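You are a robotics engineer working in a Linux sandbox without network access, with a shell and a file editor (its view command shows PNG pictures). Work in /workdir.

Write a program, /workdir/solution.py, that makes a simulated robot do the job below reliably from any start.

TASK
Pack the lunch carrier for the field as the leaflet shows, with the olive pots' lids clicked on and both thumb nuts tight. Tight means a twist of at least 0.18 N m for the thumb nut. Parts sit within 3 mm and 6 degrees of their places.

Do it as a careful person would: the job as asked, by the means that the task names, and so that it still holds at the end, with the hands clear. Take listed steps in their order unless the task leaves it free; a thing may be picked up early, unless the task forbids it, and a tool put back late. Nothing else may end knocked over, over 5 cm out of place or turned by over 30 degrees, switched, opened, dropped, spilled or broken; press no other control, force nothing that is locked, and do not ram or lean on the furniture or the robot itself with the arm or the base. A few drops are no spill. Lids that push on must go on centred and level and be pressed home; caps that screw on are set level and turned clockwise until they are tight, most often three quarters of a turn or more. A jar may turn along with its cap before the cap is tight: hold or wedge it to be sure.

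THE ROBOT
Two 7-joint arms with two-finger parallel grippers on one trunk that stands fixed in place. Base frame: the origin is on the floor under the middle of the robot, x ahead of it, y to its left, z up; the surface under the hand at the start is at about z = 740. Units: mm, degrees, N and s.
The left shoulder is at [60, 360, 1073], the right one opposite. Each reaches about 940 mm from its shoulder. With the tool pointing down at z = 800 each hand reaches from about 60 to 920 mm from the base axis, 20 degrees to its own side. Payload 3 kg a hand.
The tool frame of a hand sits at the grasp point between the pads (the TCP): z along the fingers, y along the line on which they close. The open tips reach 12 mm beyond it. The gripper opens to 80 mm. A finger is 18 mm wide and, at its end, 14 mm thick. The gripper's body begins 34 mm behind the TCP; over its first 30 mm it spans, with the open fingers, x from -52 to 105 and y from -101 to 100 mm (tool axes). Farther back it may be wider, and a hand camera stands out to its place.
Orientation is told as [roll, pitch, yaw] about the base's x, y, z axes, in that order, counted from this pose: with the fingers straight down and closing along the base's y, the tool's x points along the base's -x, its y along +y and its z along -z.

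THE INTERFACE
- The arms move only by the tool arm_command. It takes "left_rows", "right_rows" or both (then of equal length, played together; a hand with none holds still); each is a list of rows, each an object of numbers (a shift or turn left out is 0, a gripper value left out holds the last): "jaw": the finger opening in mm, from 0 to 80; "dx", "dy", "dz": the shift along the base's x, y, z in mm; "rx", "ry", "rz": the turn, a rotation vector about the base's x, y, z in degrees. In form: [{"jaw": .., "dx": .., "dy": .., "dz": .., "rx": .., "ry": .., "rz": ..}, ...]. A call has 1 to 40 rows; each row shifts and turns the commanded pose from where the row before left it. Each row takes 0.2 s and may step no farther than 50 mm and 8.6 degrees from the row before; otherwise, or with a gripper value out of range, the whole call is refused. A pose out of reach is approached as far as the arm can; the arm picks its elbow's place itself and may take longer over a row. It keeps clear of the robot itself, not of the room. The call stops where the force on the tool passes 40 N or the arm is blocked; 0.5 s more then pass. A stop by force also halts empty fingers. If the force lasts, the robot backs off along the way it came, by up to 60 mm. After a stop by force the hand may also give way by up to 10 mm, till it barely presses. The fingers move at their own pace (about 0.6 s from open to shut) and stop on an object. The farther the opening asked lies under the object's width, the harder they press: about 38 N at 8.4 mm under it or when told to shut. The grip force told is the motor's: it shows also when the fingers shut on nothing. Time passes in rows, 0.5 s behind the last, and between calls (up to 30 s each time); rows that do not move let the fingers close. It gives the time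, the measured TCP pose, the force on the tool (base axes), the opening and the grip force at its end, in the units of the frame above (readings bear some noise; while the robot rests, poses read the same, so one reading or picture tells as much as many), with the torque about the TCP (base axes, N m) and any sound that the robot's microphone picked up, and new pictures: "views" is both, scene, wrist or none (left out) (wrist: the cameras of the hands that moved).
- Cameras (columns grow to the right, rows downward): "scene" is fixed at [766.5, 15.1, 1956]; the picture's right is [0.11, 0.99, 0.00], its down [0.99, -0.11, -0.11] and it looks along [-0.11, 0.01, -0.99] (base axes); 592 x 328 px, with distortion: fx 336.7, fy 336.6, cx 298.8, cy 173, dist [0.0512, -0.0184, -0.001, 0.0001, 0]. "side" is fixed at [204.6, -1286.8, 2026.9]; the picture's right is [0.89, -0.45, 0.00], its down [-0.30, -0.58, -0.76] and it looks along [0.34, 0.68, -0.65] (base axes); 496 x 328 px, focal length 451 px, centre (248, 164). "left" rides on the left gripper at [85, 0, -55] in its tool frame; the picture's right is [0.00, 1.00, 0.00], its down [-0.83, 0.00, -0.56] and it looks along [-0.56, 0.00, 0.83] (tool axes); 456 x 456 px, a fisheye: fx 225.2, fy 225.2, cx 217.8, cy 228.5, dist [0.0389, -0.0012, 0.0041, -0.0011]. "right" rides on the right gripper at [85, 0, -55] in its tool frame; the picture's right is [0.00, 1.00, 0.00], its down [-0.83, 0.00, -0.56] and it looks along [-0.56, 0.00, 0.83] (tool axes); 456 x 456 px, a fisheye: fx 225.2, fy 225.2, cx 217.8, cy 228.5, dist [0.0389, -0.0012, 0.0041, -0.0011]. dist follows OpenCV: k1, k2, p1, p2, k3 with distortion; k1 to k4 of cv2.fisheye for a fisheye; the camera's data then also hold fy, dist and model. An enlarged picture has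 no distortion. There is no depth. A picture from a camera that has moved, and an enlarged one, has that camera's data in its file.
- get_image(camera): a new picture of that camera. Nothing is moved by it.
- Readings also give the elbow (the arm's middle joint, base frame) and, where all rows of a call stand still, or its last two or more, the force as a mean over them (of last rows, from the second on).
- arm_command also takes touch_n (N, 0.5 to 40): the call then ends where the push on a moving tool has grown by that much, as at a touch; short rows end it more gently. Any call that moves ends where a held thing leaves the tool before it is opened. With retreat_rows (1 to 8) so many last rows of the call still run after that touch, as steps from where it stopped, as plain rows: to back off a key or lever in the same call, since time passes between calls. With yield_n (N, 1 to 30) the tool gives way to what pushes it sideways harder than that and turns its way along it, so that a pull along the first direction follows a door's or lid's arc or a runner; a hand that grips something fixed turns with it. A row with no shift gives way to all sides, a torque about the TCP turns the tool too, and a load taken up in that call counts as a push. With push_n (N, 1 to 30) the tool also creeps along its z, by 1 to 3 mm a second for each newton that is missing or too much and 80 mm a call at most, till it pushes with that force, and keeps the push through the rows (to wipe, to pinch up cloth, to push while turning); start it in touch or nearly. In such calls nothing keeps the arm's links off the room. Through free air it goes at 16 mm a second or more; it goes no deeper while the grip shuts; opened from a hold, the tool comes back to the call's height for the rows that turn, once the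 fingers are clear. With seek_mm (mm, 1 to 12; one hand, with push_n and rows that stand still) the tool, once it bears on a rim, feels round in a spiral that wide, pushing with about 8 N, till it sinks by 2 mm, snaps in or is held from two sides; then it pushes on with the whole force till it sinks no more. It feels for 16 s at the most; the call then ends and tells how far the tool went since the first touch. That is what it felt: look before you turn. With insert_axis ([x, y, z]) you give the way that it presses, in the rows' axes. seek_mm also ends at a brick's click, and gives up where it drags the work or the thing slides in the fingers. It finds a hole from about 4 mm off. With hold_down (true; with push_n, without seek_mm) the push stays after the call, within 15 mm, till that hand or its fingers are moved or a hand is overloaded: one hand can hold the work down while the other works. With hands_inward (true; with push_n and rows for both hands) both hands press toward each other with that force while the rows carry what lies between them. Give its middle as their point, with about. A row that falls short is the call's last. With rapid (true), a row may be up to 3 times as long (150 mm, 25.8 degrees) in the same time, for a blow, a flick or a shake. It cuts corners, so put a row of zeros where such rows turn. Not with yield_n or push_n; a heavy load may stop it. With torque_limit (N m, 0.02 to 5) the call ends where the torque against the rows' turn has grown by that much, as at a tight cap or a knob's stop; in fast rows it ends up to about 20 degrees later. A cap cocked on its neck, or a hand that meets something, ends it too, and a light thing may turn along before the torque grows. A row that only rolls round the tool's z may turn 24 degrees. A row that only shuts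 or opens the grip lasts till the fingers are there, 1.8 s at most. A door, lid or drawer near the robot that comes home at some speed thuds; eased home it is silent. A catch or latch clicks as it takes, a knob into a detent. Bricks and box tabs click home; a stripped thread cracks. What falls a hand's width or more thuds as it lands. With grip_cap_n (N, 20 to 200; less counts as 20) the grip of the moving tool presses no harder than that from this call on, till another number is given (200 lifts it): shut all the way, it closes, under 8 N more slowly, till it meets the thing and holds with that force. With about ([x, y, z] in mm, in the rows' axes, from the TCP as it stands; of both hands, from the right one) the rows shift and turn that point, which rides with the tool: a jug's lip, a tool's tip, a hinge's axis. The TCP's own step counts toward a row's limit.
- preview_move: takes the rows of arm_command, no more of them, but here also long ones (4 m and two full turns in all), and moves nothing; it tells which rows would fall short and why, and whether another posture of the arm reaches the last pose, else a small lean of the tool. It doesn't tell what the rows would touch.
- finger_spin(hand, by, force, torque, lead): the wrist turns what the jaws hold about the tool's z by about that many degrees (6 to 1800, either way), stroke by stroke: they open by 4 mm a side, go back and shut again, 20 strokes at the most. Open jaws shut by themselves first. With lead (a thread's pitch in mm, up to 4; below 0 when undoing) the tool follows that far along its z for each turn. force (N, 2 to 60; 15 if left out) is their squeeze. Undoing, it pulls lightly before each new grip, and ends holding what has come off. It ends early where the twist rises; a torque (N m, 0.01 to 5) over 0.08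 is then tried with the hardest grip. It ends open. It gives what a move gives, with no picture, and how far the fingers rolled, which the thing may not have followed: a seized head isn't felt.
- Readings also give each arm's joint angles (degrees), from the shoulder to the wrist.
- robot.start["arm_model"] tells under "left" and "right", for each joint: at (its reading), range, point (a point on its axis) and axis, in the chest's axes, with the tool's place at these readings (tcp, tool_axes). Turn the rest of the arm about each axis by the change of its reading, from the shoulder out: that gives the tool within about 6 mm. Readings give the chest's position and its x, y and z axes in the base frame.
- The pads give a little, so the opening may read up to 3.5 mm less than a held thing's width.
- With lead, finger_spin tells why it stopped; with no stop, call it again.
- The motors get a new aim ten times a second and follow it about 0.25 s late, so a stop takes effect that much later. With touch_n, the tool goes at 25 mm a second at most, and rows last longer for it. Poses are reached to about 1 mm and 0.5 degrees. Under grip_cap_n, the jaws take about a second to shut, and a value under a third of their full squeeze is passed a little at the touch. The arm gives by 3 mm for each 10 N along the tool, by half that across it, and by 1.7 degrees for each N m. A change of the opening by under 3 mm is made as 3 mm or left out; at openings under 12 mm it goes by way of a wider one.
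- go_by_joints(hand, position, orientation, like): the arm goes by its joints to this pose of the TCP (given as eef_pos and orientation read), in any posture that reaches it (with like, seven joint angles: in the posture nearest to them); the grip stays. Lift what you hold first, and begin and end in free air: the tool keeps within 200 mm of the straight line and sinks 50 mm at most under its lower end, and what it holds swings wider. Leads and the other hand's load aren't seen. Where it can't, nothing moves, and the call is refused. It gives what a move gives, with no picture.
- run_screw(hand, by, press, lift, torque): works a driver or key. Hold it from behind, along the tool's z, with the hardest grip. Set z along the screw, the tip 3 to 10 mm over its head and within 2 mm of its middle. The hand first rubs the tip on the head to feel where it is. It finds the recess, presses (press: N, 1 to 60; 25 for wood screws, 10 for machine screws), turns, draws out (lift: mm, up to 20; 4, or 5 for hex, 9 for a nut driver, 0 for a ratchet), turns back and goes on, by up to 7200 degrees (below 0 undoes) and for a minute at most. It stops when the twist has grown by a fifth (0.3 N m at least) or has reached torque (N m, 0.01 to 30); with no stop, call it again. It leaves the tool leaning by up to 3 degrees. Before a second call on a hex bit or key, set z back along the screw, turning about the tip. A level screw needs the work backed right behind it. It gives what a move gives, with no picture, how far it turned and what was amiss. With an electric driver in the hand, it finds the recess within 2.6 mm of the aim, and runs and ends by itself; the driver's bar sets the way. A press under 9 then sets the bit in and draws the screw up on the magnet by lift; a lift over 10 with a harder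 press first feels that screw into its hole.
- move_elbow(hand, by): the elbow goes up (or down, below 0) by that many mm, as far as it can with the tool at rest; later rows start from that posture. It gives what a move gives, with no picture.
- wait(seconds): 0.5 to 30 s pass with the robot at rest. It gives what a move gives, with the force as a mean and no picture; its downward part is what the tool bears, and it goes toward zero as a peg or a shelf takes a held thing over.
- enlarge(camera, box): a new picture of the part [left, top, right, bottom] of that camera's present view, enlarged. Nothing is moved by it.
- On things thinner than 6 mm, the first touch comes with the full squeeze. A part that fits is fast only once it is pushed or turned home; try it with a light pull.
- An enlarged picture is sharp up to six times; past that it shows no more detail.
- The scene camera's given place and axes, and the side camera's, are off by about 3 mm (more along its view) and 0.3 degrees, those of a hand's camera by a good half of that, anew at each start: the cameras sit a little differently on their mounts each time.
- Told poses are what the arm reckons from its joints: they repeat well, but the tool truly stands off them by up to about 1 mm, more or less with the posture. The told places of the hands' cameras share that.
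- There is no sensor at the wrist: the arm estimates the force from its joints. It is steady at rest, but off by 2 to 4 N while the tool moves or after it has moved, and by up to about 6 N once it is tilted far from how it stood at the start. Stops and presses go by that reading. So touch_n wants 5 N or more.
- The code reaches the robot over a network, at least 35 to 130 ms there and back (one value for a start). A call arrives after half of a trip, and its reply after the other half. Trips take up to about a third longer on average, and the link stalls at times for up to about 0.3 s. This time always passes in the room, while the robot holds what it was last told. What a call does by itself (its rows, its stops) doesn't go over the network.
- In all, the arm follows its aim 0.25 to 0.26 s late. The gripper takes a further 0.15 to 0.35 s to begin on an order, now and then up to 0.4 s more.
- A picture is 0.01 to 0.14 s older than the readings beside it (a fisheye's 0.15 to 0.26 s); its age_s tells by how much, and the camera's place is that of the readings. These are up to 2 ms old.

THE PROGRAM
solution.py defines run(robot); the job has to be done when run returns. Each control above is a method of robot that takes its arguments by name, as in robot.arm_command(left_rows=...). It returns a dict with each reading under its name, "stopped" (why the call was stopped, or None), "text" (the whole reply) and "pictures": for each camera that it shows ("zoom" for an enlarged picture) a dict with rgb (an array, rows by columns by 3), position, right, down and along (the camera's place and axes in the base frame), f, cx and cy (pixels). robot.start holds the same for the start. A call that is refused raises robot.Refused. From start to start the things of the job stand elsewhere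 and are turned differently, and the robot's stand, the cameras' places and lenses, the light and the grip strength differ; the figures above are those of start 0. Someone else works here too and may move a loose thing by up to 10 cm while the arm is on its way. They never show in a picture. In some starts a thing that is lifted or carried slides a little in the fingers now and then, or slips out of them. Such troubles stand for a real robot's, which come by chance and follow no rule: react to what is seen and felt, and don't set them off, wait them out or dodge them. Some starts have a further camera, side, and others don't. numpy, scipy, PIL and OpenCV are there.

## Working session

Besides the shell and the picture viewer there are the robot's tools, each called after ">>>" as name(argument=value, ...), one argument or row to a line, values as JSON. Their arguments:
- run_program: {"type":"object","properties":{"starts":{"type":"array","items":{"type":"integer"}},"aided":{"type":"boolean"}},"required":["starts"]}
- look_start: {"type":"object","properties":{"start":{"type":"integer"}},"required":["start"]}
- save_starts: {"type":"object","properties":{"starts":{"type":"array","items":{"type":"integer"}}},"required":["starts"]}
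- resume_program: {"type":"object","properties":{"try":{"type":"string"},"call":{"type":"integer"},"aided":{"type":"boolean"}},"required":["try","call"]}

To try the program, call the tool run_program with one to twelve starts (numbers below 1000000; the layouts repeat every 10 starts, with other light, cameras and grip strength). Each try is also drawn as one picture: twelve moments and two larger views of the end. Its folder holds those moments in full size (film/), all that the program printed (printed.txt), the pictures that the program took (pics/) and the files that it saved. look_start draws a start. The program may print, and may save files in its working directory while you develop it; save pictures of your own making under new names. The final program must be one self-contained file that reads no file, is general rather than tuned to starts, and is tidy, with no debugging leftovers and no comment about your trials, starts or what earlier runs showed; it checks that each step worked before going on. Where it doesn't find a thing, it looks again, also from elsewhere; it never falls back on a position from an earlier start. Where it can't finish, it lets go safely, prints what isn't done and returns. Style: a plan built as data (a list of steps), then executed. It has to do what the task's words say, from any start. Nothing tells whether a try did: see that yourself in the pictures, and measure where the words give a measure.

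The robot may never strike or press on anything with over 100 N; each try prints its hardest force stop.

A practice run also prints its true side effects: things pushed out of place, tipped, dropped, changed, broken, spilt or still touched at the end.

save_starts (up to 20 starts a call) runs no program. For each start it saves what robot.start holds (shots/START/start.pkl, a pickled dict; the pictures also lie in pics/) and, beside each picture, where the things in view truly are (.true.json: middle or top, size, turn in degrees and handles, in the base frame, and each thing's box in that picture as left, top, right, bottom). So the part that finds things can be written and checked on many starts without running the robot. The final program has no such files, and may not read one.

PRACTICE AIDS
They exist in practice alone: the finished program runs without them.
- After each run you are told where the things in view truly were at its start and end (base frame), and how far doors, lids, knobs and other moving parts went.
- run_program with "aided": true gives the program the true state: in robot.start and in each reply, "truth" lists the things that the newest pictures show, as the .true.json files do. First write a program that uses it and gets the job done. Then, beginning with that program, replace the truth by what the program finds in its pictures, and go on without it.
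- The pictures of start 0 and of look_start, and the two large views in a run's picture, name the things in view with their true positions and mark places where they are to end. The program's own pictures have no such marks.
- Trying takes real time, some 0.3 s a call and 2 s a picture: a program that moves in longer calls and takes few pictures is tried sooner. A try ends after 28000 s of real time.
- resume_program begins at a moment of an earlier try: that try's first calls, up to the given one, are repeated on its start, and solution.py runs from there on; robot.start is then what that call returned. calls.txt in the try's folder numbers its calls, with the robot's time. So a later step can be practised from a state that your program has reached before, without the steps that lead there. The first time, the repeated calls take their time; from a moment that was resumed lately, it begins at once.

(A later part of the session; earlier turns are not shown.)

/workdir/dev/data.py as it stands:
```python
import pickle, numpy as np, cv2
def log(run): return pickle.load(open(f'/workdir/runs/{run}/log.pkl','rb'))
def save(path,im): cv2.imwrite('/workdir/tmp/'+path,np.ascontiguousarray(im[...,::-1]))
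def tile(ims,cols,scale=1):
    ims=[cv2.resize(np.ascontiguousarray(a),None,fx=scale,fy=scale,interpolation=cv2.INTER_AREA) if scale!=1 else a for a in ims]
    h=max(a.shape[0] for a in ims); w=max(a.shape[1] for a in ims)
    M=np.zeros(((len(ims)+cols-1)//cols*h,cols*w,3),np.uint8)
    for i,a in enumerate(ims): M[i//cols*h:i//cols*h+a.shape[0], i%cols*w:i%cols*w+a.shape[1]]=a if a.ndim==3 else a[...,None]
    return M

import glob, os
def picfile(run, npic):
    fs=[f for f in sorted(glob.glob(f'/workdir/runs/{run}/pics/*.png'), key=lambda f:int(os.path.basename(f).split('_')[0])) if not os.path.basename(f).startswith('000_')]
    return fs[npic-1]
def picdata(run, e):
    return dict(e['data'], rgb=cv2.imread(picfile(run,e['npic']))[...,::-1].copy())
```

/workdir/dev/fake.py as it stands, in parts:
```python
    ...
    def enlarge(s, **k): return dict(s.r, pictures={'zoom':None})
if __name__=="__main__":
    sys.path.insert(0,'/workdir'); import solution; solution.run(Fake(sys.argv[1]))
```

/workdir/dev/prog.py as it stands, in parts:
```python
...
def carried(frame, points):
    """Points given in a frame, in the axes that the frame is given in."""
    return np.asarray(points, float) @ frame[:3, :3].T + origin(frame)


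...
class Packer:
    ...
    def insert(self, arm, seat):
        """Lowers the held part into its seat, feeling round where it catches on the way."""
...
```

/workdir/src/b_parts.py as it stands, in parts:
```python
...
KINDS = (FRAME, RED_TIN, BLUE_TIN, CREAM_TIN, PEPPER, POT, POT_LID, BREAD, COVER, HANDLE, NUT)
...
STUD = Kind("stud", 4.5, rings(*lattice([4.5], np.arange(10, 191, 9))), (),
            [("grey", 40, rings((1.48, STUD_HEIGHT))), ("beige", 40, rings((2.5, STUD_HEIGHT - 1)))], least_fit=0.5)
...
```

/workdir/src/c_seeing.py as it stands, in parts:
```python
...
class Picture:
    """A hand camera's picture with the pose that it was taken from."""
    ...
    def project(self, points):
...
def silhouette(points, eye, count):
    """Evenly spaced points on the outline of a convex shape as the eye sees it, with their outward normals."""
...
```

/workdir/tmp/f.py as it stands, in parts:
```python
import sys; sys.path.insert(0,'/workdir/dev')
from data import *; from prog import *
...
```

```bash
cd /workdir; grep -v "fit stud\|stop: " runs/023_start10/dbg.txt | cut -c1-175 | sed 's/stuffed //; s/lunch //; s/  */ /g' | head -230
```

```text
== survey (move 0)
 #4 new [('carrier lid', 816, -375), ('olive pot', 626, -161), ('thumb nut', 662, -375), ('pot lid', 688, -291), ('pot lid', 606, -295), ('olive pot', 706, -145), ('blue tin'
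 #6 new [('frame', 809, 16), ('pepper', 697, 70), ('bread', 643, -32)] gone []
 #9 new [('handle', 736, 220), ('pepper', 594, 340), ('cream tin', 780, 450), ('pepper', 592, 274), ('red tin', 908, 244), ('pepper', 612, 202)] gone []
 #15 p6 fit frame 0.59 at [808.2 18.6 740. ] yaw 89.7 d [ 3.28 0.38 -0.26] | carrier frame err [-1.8 -1.4 0. ] yaw -90.0 tilt 0
== calibrate right stud (move 9)
 mount [ 0.16 0.29 -1.83] [ 0.11 -0.06 -0.3 ] miss 0.17 9
== calibrate left stud (move 21)
 mount [-0.87 1.38 1.89] [ 0.05 -0.08 -0.14] miss 0.25 9
== put red tin (move 33)
 #66 p30 fit red tin 0.67 at [910.9 244.4 740. ] yaw 105.1 d [ 0.75 -1.38 0.07] | red tin err [-0.1 -0.6 0. ] yaw -75.0 tilt 0
 grip red tin [([-113.0, -0.0, 0.0], 15.1), ([-98.0, -0.0, 0.0], 39.7)]
 #73 p31 fit red tin 0.50 at [910.5 244.8 740. ] yaw 104.7 d [ 0.55 0.3 -0.35] | red tin err [-0.5 -0.2 0. ] yaw -75.0 tilt 0
 #79 p32 hand red tin 0.50 at [911.5 244.8 739.6] yaw 104.9 d [-0.01 0.32 0.89] | red tin err [-0.5 -0.2 -0.4] yaw -75.0 tilt 0
 #87 p33 hand red tin 0.46 at [810. 20.2 891.3] yaw 90.4 d [-0.23 0.32 -0.11] | red tin err [-0. 0.2 0.3] yaw -89.0 tilt 1
 lowered: left 0.8 side [0.3 0.5] F [-0.3 0.9 1.9] gap 4.5
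 #99 p34 fit red tin 0.60 at [810.1 20. 745. ] yaw -90.0 d [-0.4 0.36] | red tin err [-0.9 0. 0. ] yaw -89.0 tilt 0
== slide red tin (move 65)
 #103 p36 fit bread 0.34 at [638.5 -30. 740. ] yaw 0.0 d [-0.58 -2.6 ] | sesame bread ring err [-0.5 -1. 0. ] yaw -78.0 tilt 0
 grip bread [([75.0, -0.0, 0.0], 21.8)]
 #110 p37 fit bread 0.30 at [639.8 -30.2 740. ] yaw 75.0 d [ 0.11 -1.36] | sesame bread ring err [ 0.8 -1.2 0. ] yaw -78.0 tilt 0
 #116 p38 hand bread 0.27 at [638.1 -32.3 737.1] yaw 74.8 d [-0.64 3.03 7.81] | sesame bread ring err [-1.9 -3.3 -2.9] yaw -78.0 tilt 0
 grip bread [([70.0, -0.0, 0.0], 26.3)]
 lowered: left 0.4 side [ 0.2 -0.5] F [-2.7 0.4 -0.5] gap 24.6
 grip red tin [([-113.0, -0.0, 0.0], 15.0)]
== put far right pepper (move 110)
 #152 p41 fit red tin 0.52 at [760. 0.8 745. ] yaw -89.5 d [ 0.19 -1.21] | red tin err [-0. -0.2 0. ] yaw -89.0 tilt 0
 #155 p43 fit pepper 0.57 at [696.2 72.9 740. ] yaw 0.0 d [ 0.98 -0.88] | pepper err [-0.8 -0.1 0. ] yaw -11.0 tilt 0
 grip pepper [([-44.0, -15.0, 0.0], 6.9), ([-40.0, -15.0, -0.0], 24.9)]
 #162 p44 fit pepper 0.59 at [696.9 72.4 740. ] yaw -40.0 d [0.85 0.12] | pepper err [-0.1 -0.6 0. ] yaw -11.0 tilt 0
 #168 p45 hand pepper 0.48 at [703.3 66.5 738.7] yaw -39.8 d [-6.08 3.48 -4.1 ] | pepper err [ 7.3 -6.5 -1.3] yaw -11.0 tilt 0
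 #174 p46 hand pepper 0.43 at [786.5 -24.8 777.4] yaw -44.6 d [ 6.41 -4.04 2.77] | pepper err [ 0.5 -0.8 0.4] yaw -16.0 tilt 0
 lowered: left 2.2 side [0.3 0.5] F [-1.5 1.2 -0.6] gap 37.5
 #181 p47 hand pepper 0.49 at [798.3 -36.1 759.4] yaw -44.5 d [-5.72 3.42 -2.15] | pepper err [ 6.3 -6.1 0.4] yaw -16.0 tilt 2
 lowered: left 0.3 side [0.3 0. ] F [-1.4 1.3 1.2] gap 37.5
 #192 p48 fit pepper 0.72 at [787. -24.8 752. ] yaw -89.5 d [-0.2 0.81] | pepper err [-1. 0.2 0. ] yaw -16.0 tilt 0
== put far left pepper (move 144)
 #194 p49 fit red tin 0.54 at [762.2 -0.1 745. ] yaw -89.5 d [0.97 2.25] | red tin err [ 0.2 -0.1 0. ] yaw -89.0 tilt 0
 #197 p51 fit pepper 0.65 at [614.6 199.6 740. ] yaw 0.0 d [ 0.59 -0.58] | pepper err [-0.4 -0.4 0. ] yaw -50.0 tilt 0
 grip pepper [([51.0, -10.0, 0.0], 4.3), ([60.0, -10.0, 0.0], 28.0)]
 #204 p52 fit pepper 0.55 at [614.8 200.2 740. ] yaw 60.0 d [0.63 0.1 ] | pepper err [-0.2 0.2 0. ] yaw -50.0 tilt 0
 #210 p53 hand pepper 0.43 at [618.6 207.1 738. ] yaw 60.1 d [-5.81 2.99 -3.51] | pepper err [ 3.6 7.1 -2. ] yaw -50.0 tilt 0
 #217 p54 hand pepper 0.47 at [787.7 26. 777.7] yaw 50.7 d [ 6.22 -4.14 2.62] | pepper err [-0.3 -0. 0.7] yaw -59.0 tilt 0
 lowered: left 7.7 side [1.1 0.7] F [0.8 2.9 0.4] gap 37.8
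 #223 p55 hand pepper 0.46 at [795.3 34.9 764.8] yaw 50.7 d [-1.94 1.25 0.74] | pepper err [ 1.3 1.9 -0.2] yaw -60.0 tilt 1
 lowered: left 2.3 side [-0.1 -0.4] F [-0.6 2.5 0.9] gap 37.8
 #230 p56 hand pepper 0.47 at [797.2 38.5 758.4] yaw 50.5 d [-6.06 3.33 -1. ] | pepper err [ 4.2 6.5 -0.6] yaw -60.0 tilt 1
 lowered: left 0.8 side [-0.4 0.1] F [-0.1 0.3 1.5] gap 37.8
 #241 p57 fit pepper 0.60 at [788.8 25.6 752. ] yaw -89.5 d [0.46 0.78] | pepper err [-0.2 -0.4 0. ] yaw -60.0 tilt 0
== put near right pepper (move 184)
 #243 p58 fit red tin 0.57 at [764.3 2.1 745. ] yaw -89.5 d [-2.21 2.1 ] | red tin err [ 0.3 -0.9 0. ] yaw -89.0 tilt 0
 #246 p60 fit pepper 0.64 at [594. 272.5 740. ] yaw 0.0 d [-0.36 1.02] | pepper err [-0. -0.5 0. ] yaw -66.0 tilt 0
 grip pepper [([51.0, 15.0, 0.0], 1.9), ([70.0, 15.0, 0.0], 24.7)]
 #253 p61 fit pepper 0.53 at [593.9 273.2 740. ] yaw 70.0 d [0.68 0.29] | pepper err [-0.1 0.2 0. ] yaw -66.0 tilt 0
 #259 p62 hand pepper 0.49 at [596.5 278.6 736. ] yaw 69.6 d [-5.47 2.83 -4.09] | pepper err [ 1.5 5.6 -4. ] yaw -66.0 tilt 0
 #267 p63 hand pepper 0.55 at [741.9 -20.8 772.9] yaw 50.1 d [ 0.73 -0.53 1.97] | pepper err [ 1.9 3.2 -3.1] yaw -85.0 tilt 0
 lowered: left 0.5 side [0. 0.] F [0.8 0.5 3.2] gap 37.8
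 #278 p64 fit pepper 0.73 at [738.6 -23.4 752. ] yaw -89.5 d [-0.73 0.12] | pepper err [-0.4 -0.4 0. ] yaw -85.0 tilt 0
== put near left pepper (move 214)
 #280 p65 fit red tin 0.56 at [764.6 2.3 745. ] yaw -89.5 d [-0.17 0.31] | red tin err [ 0.6 -0.7 0. ] yaw -89.0 tilt 0
 #283 p67 fit pepper 0.63 at [595.5 339.6 740. ] yaw 0.0 d [-0.94 0.68] | pepper err [-0.5 -1.4 0. ] yaw -81.0 tilt 0
 grip pepper [([-49.0, 10.0, 0.0], 1.5), ([-25.0, 10.0, 0.0], 58.3)]
 #290 p68 fit pepper 0.52 at [595.6 340.3 740. ] yaw -25.0 d [-0.22 0.7 ] | pepper err [-0.4 -0.7 0. ] yaw -81.0 tilt 0
 #296 p69 hand pepper 0.50 at [600.4 336.7 736.9] yaw -25.0 d [-4.27 2.56 -2.94] | pepper err [ 5.4 -2.3 -3.1] yaw -81.0 tilt 0
 #302 p70 hand pepper 0.50 at [740.8 24.7 774.2] yaw -49.5 d [ 0.81 -0.49 0.99] | pepper err [ 2.8 -3.3 -2.8] yaw -105.0 tilt 0
 lowered: left -0.1 side [0.2 0. ] F [-1.6 0.5 0.9] gap 38.1
 #310 p71 fit pepper 0.72 at [737.5 28. 752. ] yaw -89.5 d [-0.03 -0.84] | pepper err [-0.5 0. 0. ] yaw -106.0 tilt 0
== put blue tin (move 239)
 #318 p75 fit blue tin 0.78 at [ 818.1 -182.9 740. ] yaw 86.2 d [ 1.93 -1.45 1.24] | blue tin err [-0.9 0.1 0. ] yaw -94.0 tilt 0
 grip blue tin [([114.0, -0.0, 0.0], 15.1), ([109.0, -0.0, -0.0], 37.7)]
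 #325 p76 fit blue tin 0.51 at [ 818.3 -183.6 740. ] yaw 86.2 d [-0.63 -0.26 -0.03] | blue tin err [-0.7 -0.6 0. ] yaw -94.0 tilt 0
 #331 p77 hand blue tin 0.48 at [ 818.1 -183.7 739.5] yaw 86.1 d [-0.22 0.6 0.71] | blue tin err [-0.9 0.3 -0.5] yaw -93.0 tilt 0
 #339 p78 hand blue tin 0.46 at [762.6 1.9 890.8] yaw 90.5 d [0.26 0.51 0.4 ] | blue tin err [-0.4 -1.1 -0.2] yaw -89.0 tilt 1
 lowered: left 53.6 side [0. 0.] F [-0.5 -0.5 -1.8] gap 4.5
 #346 p79 hand blue tin 0.39 at [762.5 1.3 856.2] yaw 91.0 d [ 0.67 -1.11 0.6 ] | blue tin err [-0.5 -0.7 0.2] yaw -88.0 tilt 0
 lowered: left 0.3 side [ 0.1 -0.2] F [-1.3 -2. 0.4] gap 4.5
 #358 p80 fit blue tin 0.85 at [763. 2.8 795. ] yaw -89.3 d [-0.29 0.51] | blue tin err [-0. -0.2 -0. ] yaw -89.0 tilt 0
== put left pot (move 278)
 #360 p81 fit blue tin 0.84 at [762.6 2.7 795. ] yaw -89.3 d [ 0.06 -0.41] | blue tin err [-0.4 -0.3 -0. ] yaw -89.0 tilt 0
 #363 p83 fit olive pot 0.88 at [ 704.7 -142.3 740. ] yaw 0.0 d [-1.25 0.83] | olive pot err [-0.3 -0.3 0. ] yaw -98.0 tilt 0
 grip olive pot [([101.0, -15.0, -0.0], 2.2), ([90.0, -15.0, 0.0], 13.9)]
 #370 p84 fit olive pot 0.75 at [ 704.4 -143.5 740. ] yaw 90.0 d [-1.28 0.31] | olive pot err [-0.6 -1.5 0. ] yaw -98.0 tilt 0
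 #376 p85 hand olive pot 0.83 at [ 705.1 -141.8 738.6] yaw 90.0 d [0.05 1.32 0.1 ] | olive pot err [-0.9 0.2 -1.4] yaw -98.0 tilt 0
 #384 p86 hand olive pot 0.87 at [762. 34.7 825.6] yaw 100.9 d [-0.35 -0.03 -0.04] | olive pot err [-1. 0.7 -1.4] yaw -87.0 tilt 0
 lowered: left 0.2 side [0.3 0.5] F [-0.7 1.1 0.9] gap 46.8
 #395 p87 fit olive pot 0.91 at [762.5 34.2 802. ] yaw -89.3 d [0.04 0.33] | olive pot err [-0.5 0.2 -0. ] yaw -87.0 tilt 0
== put right pot (move 308)
 #397 p88 fit blue tin 0.83 at [762.8 2.8 795. ] yaw -89.3 d [-0.09 0.2 ] | blue tin err [-0.2 -0.2 -0. ] yaw -89.0 tilt 0
 #400 p90 fit olive pot 0.89 at [ 622.1 -159.7 740. ] yaw 0.0 d [-2.14 0.49] | olive pot err [-0.9 -0.7 0. ] yaw -91.0 tilt 0
 grip olive pot [([-79.0, -15.0, -0.0], 0.9), ([-85.0, -15.0, 0.0], 27.8)]
 #407 p91 fit olive pot 0.80 at [ 621.9 -158.6 740. ] yaw -85.0 d [-1.09 -0.1 ] | olive pot err [-1.1 0.4 0. ] yaw -91.0 tilt 0
 #413 p92 hand olive pot 0.76 at [ 622.5 -159.7 739.2] yaw -85.2 d [ 0.48 1.4 -0.29] | olive pot err [-0.5 -0.7 -0.8] yaw -91.0 tilt 0
 #421 p93 hand olive pot 0.77 at [763.6 -29.2 825.7] yaw -79.3 d [-0.13 -0.32 0.04] | olive pot err [-0.4 -0.2 -0.3] yaw -85.0 tilt 0
 lowered: left 0.3 side [0.7 0.2] F [-1.4 -0.5 0.8] gap 47.1
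 #432 p94 fit olive pot 0.92 at [762.2 -30. 802. ] yaw -89.3 d [ 1.25 -0.93] | olive pot err [-0.8 0. -0. ] yaw -86.0 tilt 0
== put left pot's lid (move 338)
 #434 p95 fit olive pot 0.91 at [761.4 33.5 802. ] yaw -89.3 d [ 0.72 -1.33] | olive pot err [-0.6 0.5 -0. ] yaw -87.0 tilt 0
 #437 p97 fit pot lid 0.79 at [ 687. -289.3 740. ] yaw 0.0 d [ 0.25 -0.96] | olive pot lid err [-1. -0.3 0. ] yaw -112.0 tilt 0
 grip pot lid [([101.0, -15.0, -0.0], 2.5), ([65.0, -15.0, 0.0], 9.9)]
 #444 p98 fit pot lid 0.59 at [ 687.1 -289.8 740. ] yaw 65.0 d [-0.5 -0.29] | olive pot lid err [-0.9 -0.8 0. ] yaw -112.0 tilt 0
 #450 p99 hand pot lid 0.65 at [ 687.1 -287.9 738.7] yaw 65.3 d [-1.11 2.18 0.24] | olive pot lid err [-0.9 1.1 -1.3] yaw -111.0 tilt 0
 #458 p100 hand pot lid 0.64 at [761.4 34.3 847.8] yaw 100.7 d [ 0.73 -0.5 -0.14] | olive pot lid err [-0.6 0.3 -1.2] yaw -76.0 tilt 1
 lowered: left 2.5 side [-0.1 0.2] F [ 0.2 -0.5 -0.6] gap 54.3
 #463 p101 hand pot lid 0.64 at [761.2 34.9 833.2] yaw 100.8 d [-0.65 -0.95 3.57] | olive pot lid err [-0.8 -0.1 1.2] yaw -76.0 tilt 5
 lowered: left 0.9 side [ 0. -0.3] F [-0.4 0.5 0.7] gap 54.3
 #474 p102 fit pot lid 0.82 at [760.8 34.5 824. ] yaw -89.3 d [-1.01 -0.57] | olive pot lid err [-0.2 -0.5 -0. ] yaw -76.0 tilt 0
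== press left pot's lid (move 372)
 grip pot lid [([51.0, -10.0, 0.0], 6.0)]
 lowered: left -0.3 side [0.3 0.3] F [-0.3 1.5 1.9] gap 0.0
 heard: snap
== put right pot's lid (move 385)
 #489 p103 fit olive pot 0.92 at [762.8 -29.4 802. ] yaw -89.3 d [-1.23 1.87] | olive pot err [-0.2 0.6 -0. ] yaw -86.0 tilt 0
 #492 p105 fit pot lid 0.79 at [ 604.4 -294. 740. ] yaw 0.0 d [-0.41 0.32] | olive pot lid err [-0.6 -0. 0. ] yaw -93.0 tilt 0
 grip pot lid [([-79.0, -15.0, -0.0], 1.2), ([-95.0, -15.0, 0.0], 55.7)]
 #499 p106 fit pot lid 0.64 at [ 604. -293. 740.] yaw -95.0 d [-0.95 -0.46] | olive pot lid err [-1. 1. 0.] yaw -93.0 tilt 0
 #505 p107 hand pot lid 0.64 at [ 604.6 -294.2 739.2] yaw -94.9 d [ 0.21 0.6 -0.57] | olive pot lid err [-0.4 -0.2 -0.8] yaw -93.0 tilt 0
 #513 p108 hand pot lid 0.69 at [762.4 -29.4 848.4] yaw -79.3 d [ 0.27 -0.22 -0.09] | olive pot lid err [-0.6 0.6 -0.6] yaw -78.0 tilt 0
 lowered: left 3.3 side [0. 0.1] F [-0.9 0. -0.2] gap 54.3
 #520 p109 hand pot lid 0.61 at [763.5 -29.4 834.4] yaw -79.7 d [ 0.44 0.55 -3.07] | olive pot lid err [-0.5 -0.4 0.4] yaw -78.0 tilt 2
 lowered: left 0.5 side [ 0.3 -0.5] F [-1. 1.6 0.4] gap 54.3
 #531 p110 fit pot lid 0.81 at [762.5 -30.1 824. ] yaw -89.3 d [ 0.61 -0.22] | olive pot lid err [-0.5 -0.1 -0. ] yaw -78.0 tilt 0
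== press right pot's lid (move 421)
 grip pot lid [([-49.0, -10.0, -0.0], 6.3)]
 lowered: left 0.3 side [0.2 0.4] F [-1.3 0.3 2. ] gap 0.0
 heard: snap
== put cream tin (move 436)
 #555 p114 fit cream tin 0.70 at [784.4 452.3 740. ] yaw 1.0 d [2.65 1.25 1.03] | cream tin err [ 0.4 -0.7 0. ] yaw 1.0 tilt 0
 grip cream tin [([-112.0, -0.0, 0.0], 18.7), ([-22.0, -0.0, -0.0], 54.6)]
 #562 p115 fit cream tin 0.49 at [783.8 452.7 740. ] yaw -179.1 d [ 0.57 -0.37 -0.12] | cream tin err [-0.2 -0.3 0. ] yaw 1.0 tilt 0
 #568 p116 hand cream tin 0.47 at [784.1 452.5 740.5] yaw -178.9 d [-0.06 -0.32 0.33] | cream tin err [ 0.1 -0.5 0.5] yaw 1.0 tilt 0
 #576 p117 hand cream tin 0.25 at [762. -0.3 895.7] yaw 90.9 d [ 0.23 -3.32 -2.89] | cream tin err [-1. -2.3 5.7] yaw -89.0 tilt 1
 lowered: left 5.3 side [-0.2 0.3] F [ 0.2 0.3 -2.2] gap 4.5
 #584 p118 hand cream tin 0.32 at [764.2 4.8 855.7] yaw 90.8 d [-0.16 2.67 2.99] | cream tin err [0.2 1.8 7.7] yaw -89.0 tilt 3
 lowered: left 0.5 side [0.2 0.1] F [-0.5 0.8 -0.5] gap 4.5
 #594 p119 fit cream tin 0.68 at [763. 2.3 845. ] yaw -89.0 d [-0.45 0.22] | cream tin err [-1. 0.3 -0. ] yaw -89.0 tilt 0
== slide cream tin (move 475)
 grip cream tin [([-112.0, -0.0, 0.0], 18.7)]
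slide cream tin: the frame isn't where it should be
== put bread (move 496)
 #624 p126 fit cream tin 0.68 at [776.5 4.6 845. ] yaw -89.0 d [ 1.79 -3.76] | cream tin err [-1.5 0.6 -0. ] yaw -90.0 tilt 0
 #627 p128 fit bread 0.33 at [634.4 -63.1 740. ] yaw 0.0 d [-2.59 -2.29] | sesame bread ring err [-0.6 0.9 0. ] yaw -83.0 tilt 0
 grip bread [([71.0, -5.0, 0.0], 4.1), ([70.0, -5.0, 0.0], 22.9)]
 #634 p129 fit bread 0.30 at [635.6 -64.5 740. ] yaw 70.0 d [-0.91 -1.61] | sesame bread ring err [ 0.6 -0.5 0. ] yaw -83.0 tilt 0
 #640 p130 hand bread 0.23 at [633.8 -64.4 737.6] yaw 69.9 d [-0.89 2.63 7.58] | sesame bread ring err [-1.2 -2.4 -2.4] yaw -82.0 tilt 0
 #648 p131 hand bread 0.30 at [777.9 7.2 876.6] yaw 71.0 d [-2.51 -2.72 -5.82] | sesame bread ring err [-0.1 2.2 0.6] yaw -81.0 tilt 0
 lowered: left 7.5 side [0.7 0.4] F [-2.8 0.6 0.6] gap 24.6
 #655 p132 hand bread 0.31 at [777.7 10. 860.6] yaw 70.8 d [-6.73 3.74 -1.47] | sesame bread ring err [1.7 8. 3.6] yaw -82.0 tilt 6
 lowered: left 4.7 side [1.5 0.9] F [-1.3 1.2 0.9] gap 24.6
 #660 p133 hand bread 0.33 at [775.7 2.4 861.8] yaw 71.2 d [ 1.53 -0.2 -0.28] | sesame bread ring err [1.7 6.4 5.8] yaw -81.0 tilt 7
 lowered: left 3.9 side [0.3 0.4] F [-2.4 0.4 1. ] gap 24.6
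 #667 p134 hand bread 0.33 at [774.8 -2.1 865.6] yaw 71.2 d [ 4.92 -3.69 1.46] | sesame bread ring err [-0.2 2.9 8.6] yaw -81.0 tilt 7
 lowered: left 6.2 side [0.9 0.5] F [-1.8 1.3 3.3] gap 24.6
 #674 p135 hand bread 0.28 at [777.4 11.7 858.2] yaw 70.8 d [-7.38 6.14 -2.75] | sesame bread ring err [ 2.4 10.7 1.2] yaw -82.0 tilt 6
 lowered: left 2.6 side [ 0. -0.2] F [-0.2 3.9 -0.4] gap 24.6
 #681 p136 hand bread 0.23 at [775.8 0.1 864.5] yaw 71.1 d [-2.12 -6.5 6.35] | sesame bread ring err [2.8 9.1 9.5] yaw -81.0 tilt 9
 lowered: left 4.0 side [0.8 0.1] F [-0.9 1.5 1.5] gap 24.6
 #687 p137 hand bread 0.25 at [776.5 3.6 856.2] yaw 71.0 d [ 3.55 6.11 -6.8 ] | sesame bread ring err [ 2.5 9.6 -1.8] yaw -81.0 tilt 2
 lowered: left 3.6 side [0.6 0.1] F [-0.8 1.3 1.6] gap 24.6
 #694 p138 hand bread 0.30 at [772.6 1. 862.1] yaw 70.6 d [ 0.27 -1.99 1.44] | sesame bread ring err [1.6 7. 7.1] yaw -82.0 tilt 9
 lowered: left 4.0 side [1. 0.8] F [-2.1 1.8 1.1] gap 24.6
 #701 p139 hand bread 0.29 at [777.2 1.9 861.5] yaw 71.1 d [ 0.62 -0.54 -0.45] | sesame bread ring err [1.2 6.9 5.5] yaw -81.0 tilt 7
 lowered: left 4.2 side [ 1.4 -0.2] F [-1.4 0.4 0.7] gap 24.6
 #708 p140 hand bread 0.31 at [773.8 -0.1 865.1] yaw 71.3 d [ 4.82 -4.32 1.32] | sesame bread ring err [-0.2 2.9 8.1] yaw -81.0 tilt 7
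 lowered: left 8.5 side [0.9 0.5] F [-1.9 0.9 -0.8] gap 24.6
 #715 p141 hand bread 0.25 at [778.4 8.9 857.4] yaw 70.9 d [-6.35 7.59 -4.18] | sesame bread ring err [3.4 9.9 0.4] yaw -81.0 tilt 6
 lowered: left 2.7 side [-0.1 0.3] F [-1. 1.1 1.3] gap 24.3
 #722 p142 hand bread 0.30 at [768.3 -6.8 867.4] yaw 70.9 d [ 5.9 -7. 4.15] | sesame bread ring err [ 0.3 2.2 12.4] yaw -81.0 tilt 10
 lowered: left 6.4 side [1.1 0.7] F [-2. 1. -0.2] gap 24.6
 #729 p143 hand bread 0.31 at [773.9 1.9 863.7] yaw 71.3 d [ 3.44 0.62 -2.18] | sesame bread ring err [-0.1 -0.1 6.7] yaw -81.0 tilt 6
 lowered: left 8.0 side [1.3 0.5] F [-0.9 0.7 0.5] gap 24.6
 #736 p144 hand bread 0.31 at [769.9 -0.7 865.1] yaw 71.0 d [-2.5 -0.64 1.68] | sesame bread ring err [-0.1 1.3 9.1] yaw -81.0 tilt 8
 lowered: left 6.8 side [0.5 0.2] F [-0.8 1.2 -0.1] gap 24.6
put bread: the bread doesn't go into its seat
 grip bread [([85.0, 2.0, -0.0], 15.6)]
 lowered: left 6.8 side [0.4 0.1] F [-3. 0.2 1.6] gap 24.6
 #757 p145 fit bread 0.14 at [778.1 -1.8 852. ] yaw -89.0 d [6.4 1.52] | cream tin err [ 5.1 -0.8 7. ] yaw -90.0 tilt 0
 #759 p146 fit cream tin 0.68 at [772.3 -0.9 845. ] yaw -89.0 d [ 5.41 -4.27] | cream tin err [-0.7 0.1 -0. ] yaw -90.0 tilt 0
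 #762 p148 fit bread 0.34 at [658.7 122.9 740. ] yaw 0.0 d [-0.55 -4.2 ] | sesame bread ring err [-0.3 -0.1 0. ] yaw -68.0 tilt 0
 grip bread [([126.0, 5.0, 0.0], 4.1), ([155.0, 5.0, 0.0], 11.2)]
 #769 p149 fit bread 0.30 at [658.2 123.5 740. ] yaw 155.0 d [ 0.78 -0.36] | sesame bread ring err [-0.8 0.5 0. ] yaw -68.0 tilt 0
 #775 p150 hand bread 0.26 at [658. 123. 746.8] yaw 155.1 d [ 1.86 -6.26 -5.65] | sesame bread ring err [-1. -0. 6.8] yaw -67.0 tilt 0
 #783 p151 hand bread 0.31 at [773.5 -2.1 879.2] yaw 125.8 d [0.19 5.32 7.28] | sesame bread ring err [ 0.5 -2.1 2.2] yaw -97.0 tilt 0
 lowered: left -0.7 side [-0.8 -0.5] F [-1.5 1.5 -0.9] gap 24.9
 #794 p152 fit bread 0.30 at [772.6 -0.9 852. ] yaw -89.0 d [0.03 0.31] | sesame bread ring err [-0.4 0.1 -0. ] yaw -99.0 tilt 0
== put carrier lid (move 642)
 #796 p153 fit cream tin 0.68 at [772.3 -0.9 845. ] yaw -89.0 d [0.05 0.03] | cream tin err [-0.7 0.1 -0. ] yaw -90.0 tilt 0
 #799 p155 fit carrier lid 0.87 at [ 820.3 -373.1 740. ] yaw 0.0 d [-0.81 0.21] | carrier lid err [-0.7 -0.1 0. ] yaw -99.0 tilt 0
 grip carrier lid [([71.0, -5.0, 0.0], 31.8), ([30.0, -5.0, 0.0], 9.2)]
 #806 p156 fit carrier lid 0.69 at [ 819.9 -373.5 740. ] yaw 30.0 d [-0.58 -0.15] | carrier lid err [-1.1 -0.5 0. ] yaw -99.0 tilt 0
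 #812 p157 hand carrier lid 0.54 at [ 820.7 -373.5 739.1] yaw 29.9 d [-0.28 1.29 -0.79] | carrier lid err [-0.3 0.5 -0.9] yaw -99.0 tilt 0
 #820 p158 hand carrier lid 0.55 at [772.8 -1.4 919.2] yaw 71.2 d [ 0.34 -0.08 -0.54] | carrier lid err [-0.2 0.6 -0.8] yaw -58.0 tilt 0
 lowered: left 0.0 side [0.3 0. ] F [-3.8 0.6 0.8] gap 25.2
 #830 p159 fit carrier lid 0.83 at [772.1 -1.2 895. ] yaw -89.0 d [ 0.29 -0.22] | carrier lid err [ 0.1 -0.2 -0. ] yaw -58.0 tilt 0
== put handle (move 671)
 #839 p163 fit handle 0.77 at [740. 218.9 740. ] yaw 116.2 d [1.47 0.17 1.23] | carrier handle err [-1. -0.1 0. ] yaw -64.0 tilt 0
 grip handle [([-90.0, 0.0, 6.0], 25.5), ([-64.0, 0.0, 6.0], 84.1)]
 #844 p164 fit handle 0.60 at [739.5 219.5 740. ] yaw -63.8 d [-0.73 -0.23 -0.04] | carrier handle err [-1.5 0.5 0. ] yaw -64.0 tilt 0
 #850 p165 hand handle 0.48 at [739.7 219.2 740.3] yaw -63.8 d [0.49 0.28 0.22] | carrier handle err [-0.3 0.2 0.3] yaw -64.0 tilt 1
 #858 p166 hand handle 0.35 at [773.3 0. 934.3] yaw -90.4 d [ 0.48 0.6 -0.76] | carrier handle err [-0.7 0. -0.7] yaw -90.0 tilt 0
 lowered: left -0.2 side [-0.2 -0.1] F [ 0. 2.3 -0.2] gap 14.1
 #864 p167 fit handle 0.67 at [773.1 -0.2 918. ] yaw -90.4 d [ 0. -0.15] | carrier handle err [ 0.1 -0.2 -0. ] yaw -90.0 tilt 0
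== put right nut (move 697)
 #869 new [] gone [('thumb nut', 609, -389)]
 #870 p170 fit thumb nut 0.79 at [ 661. -375.8 740. ] yaw 0.0 d [ 0.63 -0.72]
 grip thumb nut [([65.0, -0.0, 0.0], 8.5), ([40.0, -0.0, 0.0], 99.0)]
 #875 p171 fit thumb nut 0.70 at [ 661. -376. 740.] yaw 40.0 d [-0.07 -0.1 ]
 #881 p172 hand thumb nut 0.78 at [ 662.7 -374.7 738.3] yaw 39.9 d [-1.33 2.17 -0.19]
 #889 p173 hand thumb nut 0.79 at [773.8 -77.4 949.5] yaw 64.4 d [-0.44 -0.02 0.37]
 lowered: left 0.2 side [-0.8 -0.1] F [-1.1 0.6 0. ] gap 26.4
 #896 p174 fit thumb nut 0.80 at [772.7 -78.9 926.5] yaw -90.4 d [ 0. -0.17]
== tighten right nut (move 722)
 grip thumb nut [([65.0, -0.0, 0.0], 8.8)]
900 0.07 the grip shut on nothing 330.0 [770.6 -77.8 938.5]
20 0.26 the jaws are shut, and hold nothing 0.0 [770.6 -77.8 938.5]
== put left nut (move 734)
 #914 new [('thumb nut', 607, -393)] gone []
 #925 p181 fit thumb nut 0.74 at [ 606.6 -391.4 740. ] yaw 0.0 d [0.41 0.7 ] | thumb nut err [-0.4 -0.4 0. ] yaw -78.0 tilt 0
 grip thumb nut [([40.0, -0.0, 0.0], 99.0)]
 #933 p182 fit thumb nut 0.74 at [ 606.2 -391.1 740. ] yaw 40.0 d [-0.14 0.53] | thumb nut err [-0.8 -0.1 0. ] yaw -78.0 tilt 0
 #939 p183 hand thumb nut 0.80 at [ 608.6 -389.5 738.3] yaw 40.1 d [-2.96 1.87 0.15] | thumb nut err [ 0.6 0.5 -1.7] yaw -71.0 tilt 0
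 grip thumb nut [([90.0, -0.0, 0.0], 99.0)]
 lowered: left -0.3 side [0.7 0.1] F [-0.8 -0.9 0.8] gap 24.6
 #956 p184 fit thumb nut 0.21 at [773. 72. 926.5] yaw -90.4 d [1.86 0.07]
 #961 p187 fit thumb nut 0.79 at [586.9 213.2 740. ] yaw 0.0 d [0.99 1.19] | thumb nut err [-0.1 -0.8 0. ] yaw -21.0 tilt 0
 grip thumb nut [([-65.0, -0.0, 0.0], 8.5), ([-60.0, -0.0, 0.0], 99.0)]
 #967 p188 fit thumb nut 0.81 at [587.3 213.9 740. ] yaw -60.0 d [-0.4 0.75] | thumb nut err [ 0.3 -0.1 0. ] yaw -21.0 tilt 0
 #973 p189 hand thumb nut 0.75 at [587.7 212.8 739.2] yaw -60.0 d [-0.3 0.67 -0.41] | thumb nut err [ 0.7 -1.2 -0.8] yaw -22.0 tilt 0
 #981 p190 hand thumb nut 0.78 at [766. 71.2 950.5] yaw -65.3 d [ 0.12 -0.02 0.29] | thumb nut err [ 0. -0.8 -0.5] yaw -27.0 tilt 0
 lowered: left -4.5 side [ 0. -0.9] F [1.5 1.8 0.6] gap 26.1
put left nut: the thumb nut meets nothing in its seat
```

```bash
cd /workdir; R=runs/023_start10; sed -n '/== tighten right/,$p' $R/dbg.txt | cut -c1-150 | sed 's/  */ /g' | head -60; sed -n '/== slide cream/,/== put bread/p' $R/dbg.txt | cut -c1-150; grep -A22 "finger_spin" $R/texts.txt | grep -v "left_\|chest\|elbow\|joint" | cut -c1-220 | head -30
```

```text
== tighten right nut (move 722)
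 grip thumb nut [([65.0, -0.0, 0.0], 8.8)]
 stop: the grip shut on nothing [[770.6, -77.8, 938.5]] []
900 0.07 the grip shut on nothing 330.0 [770.6 -77.8 938.5]
 stop: the jaws are shut, and hold nothing [[770.6, -77.8, 938.5]] []
20 0.26 the jaws are shut, and hold nothing 0.0 [770.6 -77.8 938.5]
== put left nut (move 734)
 #911 p175 fit stud 0.61 at [772.9 73.9 740. ] yaw -90.4 d [ 5.2 -0.89]
 #914 new [('thumb nut', 607, -393)] gone []
 #925 p181 fit thumb nut 0.74 at [ 606.6 -391.4 740. ] yaw 0.0 d [0.41 0.7 ] | thumb nut err [-0.4 -0.4 0. ] yaw -78.0 tilt 0
 grip thumb nut [([40.0, -0.0, 0.0], 99.0)]
 #933 p182 fit thumb nut 0.74 at [ 606.2 -391.1 740. ] yaw 40.0 d [-0.14 0.53] | thumb nut err [-0.8 -0.1 0. ] yaw -78.0 tilt 0
 #939 p183 hand thumb nut 0.80 at [ 608.6 -389.5 738.3] yaw 40.1 d [-2.96 1.87 0.15] | thumb nut err [ 0.6 0.5 -1.7] yaw -71.0 tilt 0
 grip thumb nut [([90.0, -0.0, 0.0], 99.0)]
 stop: stopped in row 12 (right han touch [[586.6, 212.0, 755.9]] [[-0.8, -0.9, 0.8]]
 lowered: left -0.3 side [0.7 0.1] F [-0.8 -0.9 0.8] gap 24.6
 #956 p184 fit thumb nut 0.21 at [773. 72. 926.5] yaw -90.4 d [1.86 0.07]
 #958 p185 fit stud 0.54 at [765.9 71.3 740. ] yaw -90.4 d [ 2.68 -7.02]
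 #961 p187 fit thumb nut 0.79 at [586.9 213.2 740. ] yaw 0.0 d [0.99 1.19] | thumb nut err [-0.1 -0.8 0. ] yaw -21.0 tilt 0
 grip thumb nut [([-65.0, -0.0, 0.0], 8.5), ([-60.0, -0.0, 0.0], 99.0)]
 #967 p188 fit thumb nut 0.81 at [587.3 213.9 740. ] yaw -60.0 d [-0.4 0.75] | thumb nut err [ 0.3 -0.1 0. ] yaw -21.0 tilt 0
 #973 p189 hand thumb nut 0.75 at [587.7 212.8 739.2] yaw -60.0 d [-0.3 0.67 -0.41] | thumb nut err [ 0.7 -1.2 -0.8] yaw -22.0 tilt 0
 #981 p190 hand thumb nut 0.78 at [766. 71.2 950.5] yaw -65.3 d [ 0.12 -0.02 0.29] | thumb nut err [ 0. -0.8 -0.5] yaw -27.0 tilt 0
 lowered: left -4.5 side [ 0. -0.9] F [1.5 1.8 0.6] gap 26.1
put left nut: the thumb nut meets nothing in its seat
 grip thumb nut [([-75.0, -0.0, -0.0], 10.0)]
 stop: stopped in row 13 (left hand touch [[801.7, 139.3, 755.7]] [[0.1, 2.7, -0.7]]
 lowered: left -0.7 side [-0.5 0.2] F [ 0.1 2.7 -0.7] gap 26.1
 #1001 p191 fit thumb nut 0.21 at [774. 66.9 926.5] yaw -90.4 d [4.35 8.11]
 #1003 p192 fit stud 0.39 at [767.1 71.4 740. ] yaw -90.4 d [-0.17 1.2 ]
 #1007 p194 fit stud 0.45 at [760.1 56.6 740. ] yaw -90.4 d [-1.9 -1.33]
put left nut: the left stud isn't where it should be
 #1011 p196 fit thumb nut 0.23 at [773.9 61.1 926.5] yaw -90.4 d [10.1 8.08]
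 grip thumb nut [([-90.0, -0.0, 0.0], 8.5), ([-135.0, 0.0, 0.0], 9.4)]
put left nut: the fingers haven't got the thumb nut
 #1025 p197 fit thumb nut 0.18 at [765.6 66.6 926.5] yaw -90.4 d [ 4.73 -0.23]
 #1027 p198 fit stud 0.45 at [760. 56.4 740. ] yaw -90.4 d [-2.52 -2.52]
 #1031 p200 fit stud 0.46 at [760.4 56.4 740. ] yaw -90.4 d [-2.01 -2.12]
put left nut: the left stud isn't where it should be
 #1035 p202 fit thumb nut 0.26 at [774.1 60.9 926.5] yaw -90.4 d [10.28 8.24]
 grip thumb nut [([-90.0, -0.0, 0.0], 8.5), ([-140.0, -0.0, 0.0], 9.3)]
put left nut: the fingers haven't got the thumb nut
 #1050 p203 fit thumb nut 0.22 at [768.5 72. 926.5] yaw -90.4 d [-0.75 2.61]
 grip thumb nut [([-90.0, -0.0, 0.0], 8.5), ([-95.0, -0.0, 0.0], 8.5)]
put left nut: the fingers haven't got the thumb nut
gave up on: put left nut
Not done: put left nut; tighten left nut
== slide cream tin (move 475)
  grip cream tin [([-112.0, -0.0, 0.0], 18.7)]
  #611 p120 fit stud 0.65 at [776.6  83.  740. ] yaw -89.0 d [ 1.93 -2.05]
  #613 p121 fit stud 0.46 at [775.6 -75.1 740. ] yaw -89.0 d [ 2.04 -5.77]
  #617 p123 fit stud 0.46 at [776.8  83.  740. ] yaw -89.0 d [ 1.97 -1.87]
  #619 p124 fit stud 0.48 at [775.5 -75.1 740. ] yaw -89.0 d [ 2.04 -5.82]
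slide cream tin: the frame isn't where it should be
== put bread (move 496)
#906 finger_spin {'hand': 'right', 'by': 900, 'force': 15, 'torque': 0.07, 'lead': 0.8}
    clock: 1654.6
    right_eef_pos: [770.6, -77.8, 938.5]
    right_orientation: [-0.2, 0.0, 94.8]
    right_wrist_force: [-1.5, 1.3, 0.7]
    right_mean force: [-1.48, 1.34, 0.68]
    right_ft_torque: [-0.11, -0.18, 0.08]
    right_finger_gap: 0.0
    right_finger_force: 21.0
    fingers rolled: 330.0
--
#907 finger_spin {'hand': 'right', 'by': 20, 'force': 15, 'torque': 0.26, 'lead': 0.8}
    clock: 1656.8
    right_eef_pos: [770.6, -77.8, 938.5]
    right_orientation: [-0.2, 0.0, 94.8]
    right_wrist_force: [-1.5, 1.4, 0.7]
    right_mean force: [-1.51, 1.36, 0.7]
    right_ft_torque: [-0.12, -0.19, 0.08]
    right_finger_gap: 0.0
    right_finger_force: 20.6
    fingers rolled: 0.0
```

```bash
cd /workdir; R=runs/023_start12; sed -n '1,/== put far right/p' $R/dbg.txt | cut -c1-150 | sed 's/  */ /g' | sed -n '/put red tin/,$p' | head -50; grep mount $R/dbg.txt;  sed -n '/== put far right/,$p' $R/dbg.txt | grep -v "stop:" | cut -c1-150 | sed 's/stuffed //; s/lunch //; s/  */ /g' | head -30
```

```text
== put red tin (move 33)
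 #61 p27 fit stud 0.62 at [810.4 99.3 740. ] yaw -90.1 d [ 2.54 -3.58]
 #63 p28 fit stud 0.44 at [810.6 -58.7 740. ] yaw -90.1 d [ 2.5 -3.2]
 #67 p30 fit stud 0.53 at [810.3 99.6 740. ] yaw -90.0 d [1.98 0.13]
 #69 p31 fit stud 0.49 at [810.4 -58.8 740. ] yaw -90.0 d [2.43 0.22]
put red tin: the frame isn't where it should be
 #73 p33 fit stud 0.52 at [810.5 99.4 740. ] yaw -90.0 d [2.87 1. ]
 #75 p34 fit stud 0.50 at [810.6 -58.5 740. ] yaw -90.0 d [2.78 1.11]
 #79 p36 fit stud 0.53 at [810.5 99.3 740. ] yaw -90.0 d [3.05 0.71]
 #81 p37 fit stud 0.51 at [810.4 -59.2 740. ] yaw -90.0 d [3.58 0.61]
 #84 p39 fit red tin 0.66 at [852.3 233.5 740. ] yaw 99.4 d [-1.06 -2.59 -0.6 ] | red lunch tin err [0.3 0.5 0. ] yaw -81.0 tilt 0
 grip red tin [([-113.0, -0.0, 0.0], 15.1), ([-104.0, -0.0, 0.0], 37.9)]
 #91 p40 fit red tin 0.48 at [851.8 233.4 740. ] yaw 99.3 d [-0.03 0.52 -0.14] | red lunch tin err [-0.2 0.4 0. ] yaw -81.0 tilt 0
 #97 p41 hand red tin 0.49 at [852.2 233.5 739.5] yaw 99.4 d [-0.08 1.11 -0.16] | red lunch tin err [ 0.2 -0.5 -0.5] yaw -80.0 tilt 0
 #105 p42 hand red tin 0.46 at [810.2 20.9 890.4] yaw 89.9 d [0.09 0.94 0.23] | red lunch tin err [ 0.2 -0.1 0.4] yaw -89.0 tilt 1
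 stop: stopped in row 11 (left hand touch [[752.6, 44.9, 926.3]] [[-1.2, 1.5, -0.2]]
 lowered: left 132.7 side [ 0.4 -0.3] F [-1.2 1.5 -0.2] gap 4.6
 #111 p43 hand red tin 0.43 at [810.8 20.6 885.4] yaw 89.9 d [0.25 0.74 0.29] | red lunch tin err [-0.2 0.6 -0.6] yaw -89.0 tilt 1
 stop: stopped in row 11 (left hand touch [[752.5, 45.0, 793.1]] [[-2.1, -0.7, 0.7]]
 lowered: left 0.4 side [ 0.5 -0.5] F [-2.1 -0.7 0.7] gap 4.6
 #123 p44 fit red tin 0.55 at [811.2 20.8 745. ] yaw -90.0 d [-0.71 0.7 ] | red lunch tin err [0.2 0.8 0. ] yaw -89.0 tilt 0
== slide red tin (move 79)
 grip red tin [([-113.0, -0.0, 0.0], 14.8)]
 #141 p45 fit stud 0.67 at [758.4 82.3 740. ] yaw -90.0 d [-3.27 -1.63]
 #143 p46 fit stud 0.51 at [767.4 -75.5 740. ] yaw -90.0 d [-3.49 7.42]
== put far right pepper (move 97)
  mount [ 1.87 -0.81  1.4 ] [ 0.02  0.06 -0.05] miss 0.15 8
  mount [ 2.82 -3.17 -1.17] [-0.07 -0.02  0.11] miss 0.25 9
== put far right pepper (move 97)
 #145 p47 fit red tin 0.52 at [762.3 3.2 745. ] yaw -86.8 d [ 0.85 -1.31] | red tin err [0.3 0.2 0. ] yaw -87.0 tilt 0
 #148 p49 fit pepper 0.64 at [591.9 96.6 740. ] yaw 0.0 d [-1.34 -1.76] | pepper err [ 0.9 -0.4 0. ] yaw -62.0 tilt 0
 grip pepper [([-42.0, -15.0, 0.0], 6.9), ([-40.0, -15.0, -0.0], 24.4)]
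 #155 p50 fit pepper 0.43 at [593.6 95. 740. ] yaw -40.0 d [ 2.34 -0.16] | pepper err [ 2.6 -2. 0. ] yaw -62.0 tilt 0
 #161 p51 hand pepper 0.39 at [599.6 88.9 738.9] yaw -40.2 d [-7.81 3.89 -4.84] | pepper err [ 8.6 -7.1 -1.1] yaw -62.0 tilt 0
 #167 p52 hand pepper 0.40 at [791.8 -23.2 773.2] yaw -41.7 d [-0.5 -0.07 14.35] | pepper err [ 2.8 -2.2 -3.8] yaw -64.0 tilt 1
 lowered: left 24.8 side [-0.2 0. ] F [-0.5 1.2 1. ] gap 37.6
 #173 p53 hand pepper 0.36 at [790.8 -23.8 788.2] yaw -41.6 d [ 4.81 -8.87 1.59] | pepper err [ 1.8 -1.8 5.2] yaw -65.0 tilt 6
 lowered: left 32.0 side [-0.3 0.1] F [ 0.1 -0.2 -1.8] gap 37.6
 #179 p54 hand pepper 0.20 at [793.4 -24.4 793.1] yaw -41.8 d [ 8.98 -5.89 -8.95] | pepper err [-1.6 2.6 9.1] yaw -66.0 tilt 11
put far right pepper: the pepper doesn't sit in the fingers as it did
 grip pepper [([-10.0, -31.0, -0.0], 4.9)]
 lowered: left 6.8 side [ 0.1 -0.1] F [-0.6 0.9 3.6] gap 37.6
 #191 p55 fit pepper 0.15 at [779.7 -27.8 752. ] yaw -86.8 d [ 5.93 -10.4 ]
 #193 p56 fit red tin 0.57 at [776. 11. 745.] yaw -86.8 d [-7.05 14.14] | red tin err [1. 0. 0.] yaw -71.0 tilt 0
 #196 p58 fit pepper 0.64 at [ 683.8 -109.9 740. ] yaw 0.0 d [-0.88 -0.54] | pepper err [0.8 0.1 0. ] yaw -35.0 tilt 0
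 grip pepper [([-42.0, -15.0, 0.0], 6.9), ([-15.0, -15.0, 0.0], 11.1)]
 #201 p59 fit pepper 0.46 at [ 685.5 -110.4 740. ] yaw -15.0 d [ 1.74 -0.07] | pepper err [ 2.5 -0.4 0. ] yaw -35.0 tilt 0
 #207 p60 hand pepper 0.39 at [ 694.4 -113.2 739.2] yaw -15.3 d [-7.02 3.64 -4.88] | pepper err [11.4 -3.2 -0.8] yaw -35.0 tilt 0
 #215 p61 hand pepper 0.40 at [805.8 -15.9 772.6] yaw -42.0 d [-1.71 1.05 15.01] | pepper err [ 2.8 -1.9 -3.4] yaw -61.0 tilt 0
 lowered: left 19.8 side [-0.4 0.4] F [-1. 0.5 -0.7] gap 38.0
 #221 p62 hand pepper 0.40 at [804. -15.1 784.6] yaw -42.1 d [ 4.57 -7.12 2.04] | pepper err [ 2. -1.1 2.6] yaw -61.0 tilt 2
 lowered: left 27.8 side [-0.2 0.1] F [-0.1 -2. -0.3] gap 37.6
 #227 p63 hand pepper 0.30 at [806.1 -15.9 786.7] yaw -41.3 d [ 0.43 -3.44 9.74] | pepper err [0.1 1.1 4.7] yaw -66.0 tilt 7
put far right pepper: the left arm doesn't reach [806. -15. 813.]
 grip pepper [([-15.0, -42.0, -0.0], 6.9)]
 lowered: left 7.0 side [ 0.1 -0.5] F [-1.3 -1.4 2.4] gap 37.6
 #243 p64 fit pepper 0.13 at [794.6 -23.2 752. ] yaw -86.8 d [ 9.22 -9.42]
 #245 p65 fit red tin 0.31 at [771.6 25.4 745. ] yaw -86.8 d [-14.55 -3.61] | red tin err [-1.4 -1.6 0. ] yaw -64.0 tilt 0
```

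```bash
cd /workdir; cat > dev/show.py <<'E'
import sys; sys.path.insert(0,'/workdir/dev')
from data import *; from prog import *
KN={k.name:k for k in KINDS+(STUD,)}
def draw(run,e,poses=None,size=360):
    d=picdata(run,e); P=Picture(d,e['camera']); a=d['rgb'].copy(); s=size/a.shape[0]; a=cv2.resize(a,None,fx=s,fy=s,interpolation=cv2.INTER_AREA)
    for T,col in poses or ((e['guess'],(0,255,255)),(e['found'],(255,0,0))):
        for _,c,pts in KN[e['name']].outline[:e['edges']]:
            ed,_=silhouette(carried(T,pts),P.eye,c//2)
            for p in P.project(ed): cv2.circle(a,tuple(((p+0.5)*s-0.5).round().astype(int).tolist()),1 if col==(255,0,0) else 0,col,-1)
    cv2.putText(a,f"p{e['npic']} {e['score']:.2f}",(3,14),0,0.5,(255,255,0),1)
    return a
if __name__=='__main__':
    run=sys.argv[1]; cols=int(sys.argv[2]); size=int(sys.argv[3]); L={e['npic']:e for e in log(run)}
    save('m.png',tile([draw(run,L[int(n)],size=size) for n in sys.argv[4:]],cols))
E
python3 dev/show.py 023_start10 4 330 45 46 53 54 62 63 69 70 130 131 150 151
```

```text
(no output)
```

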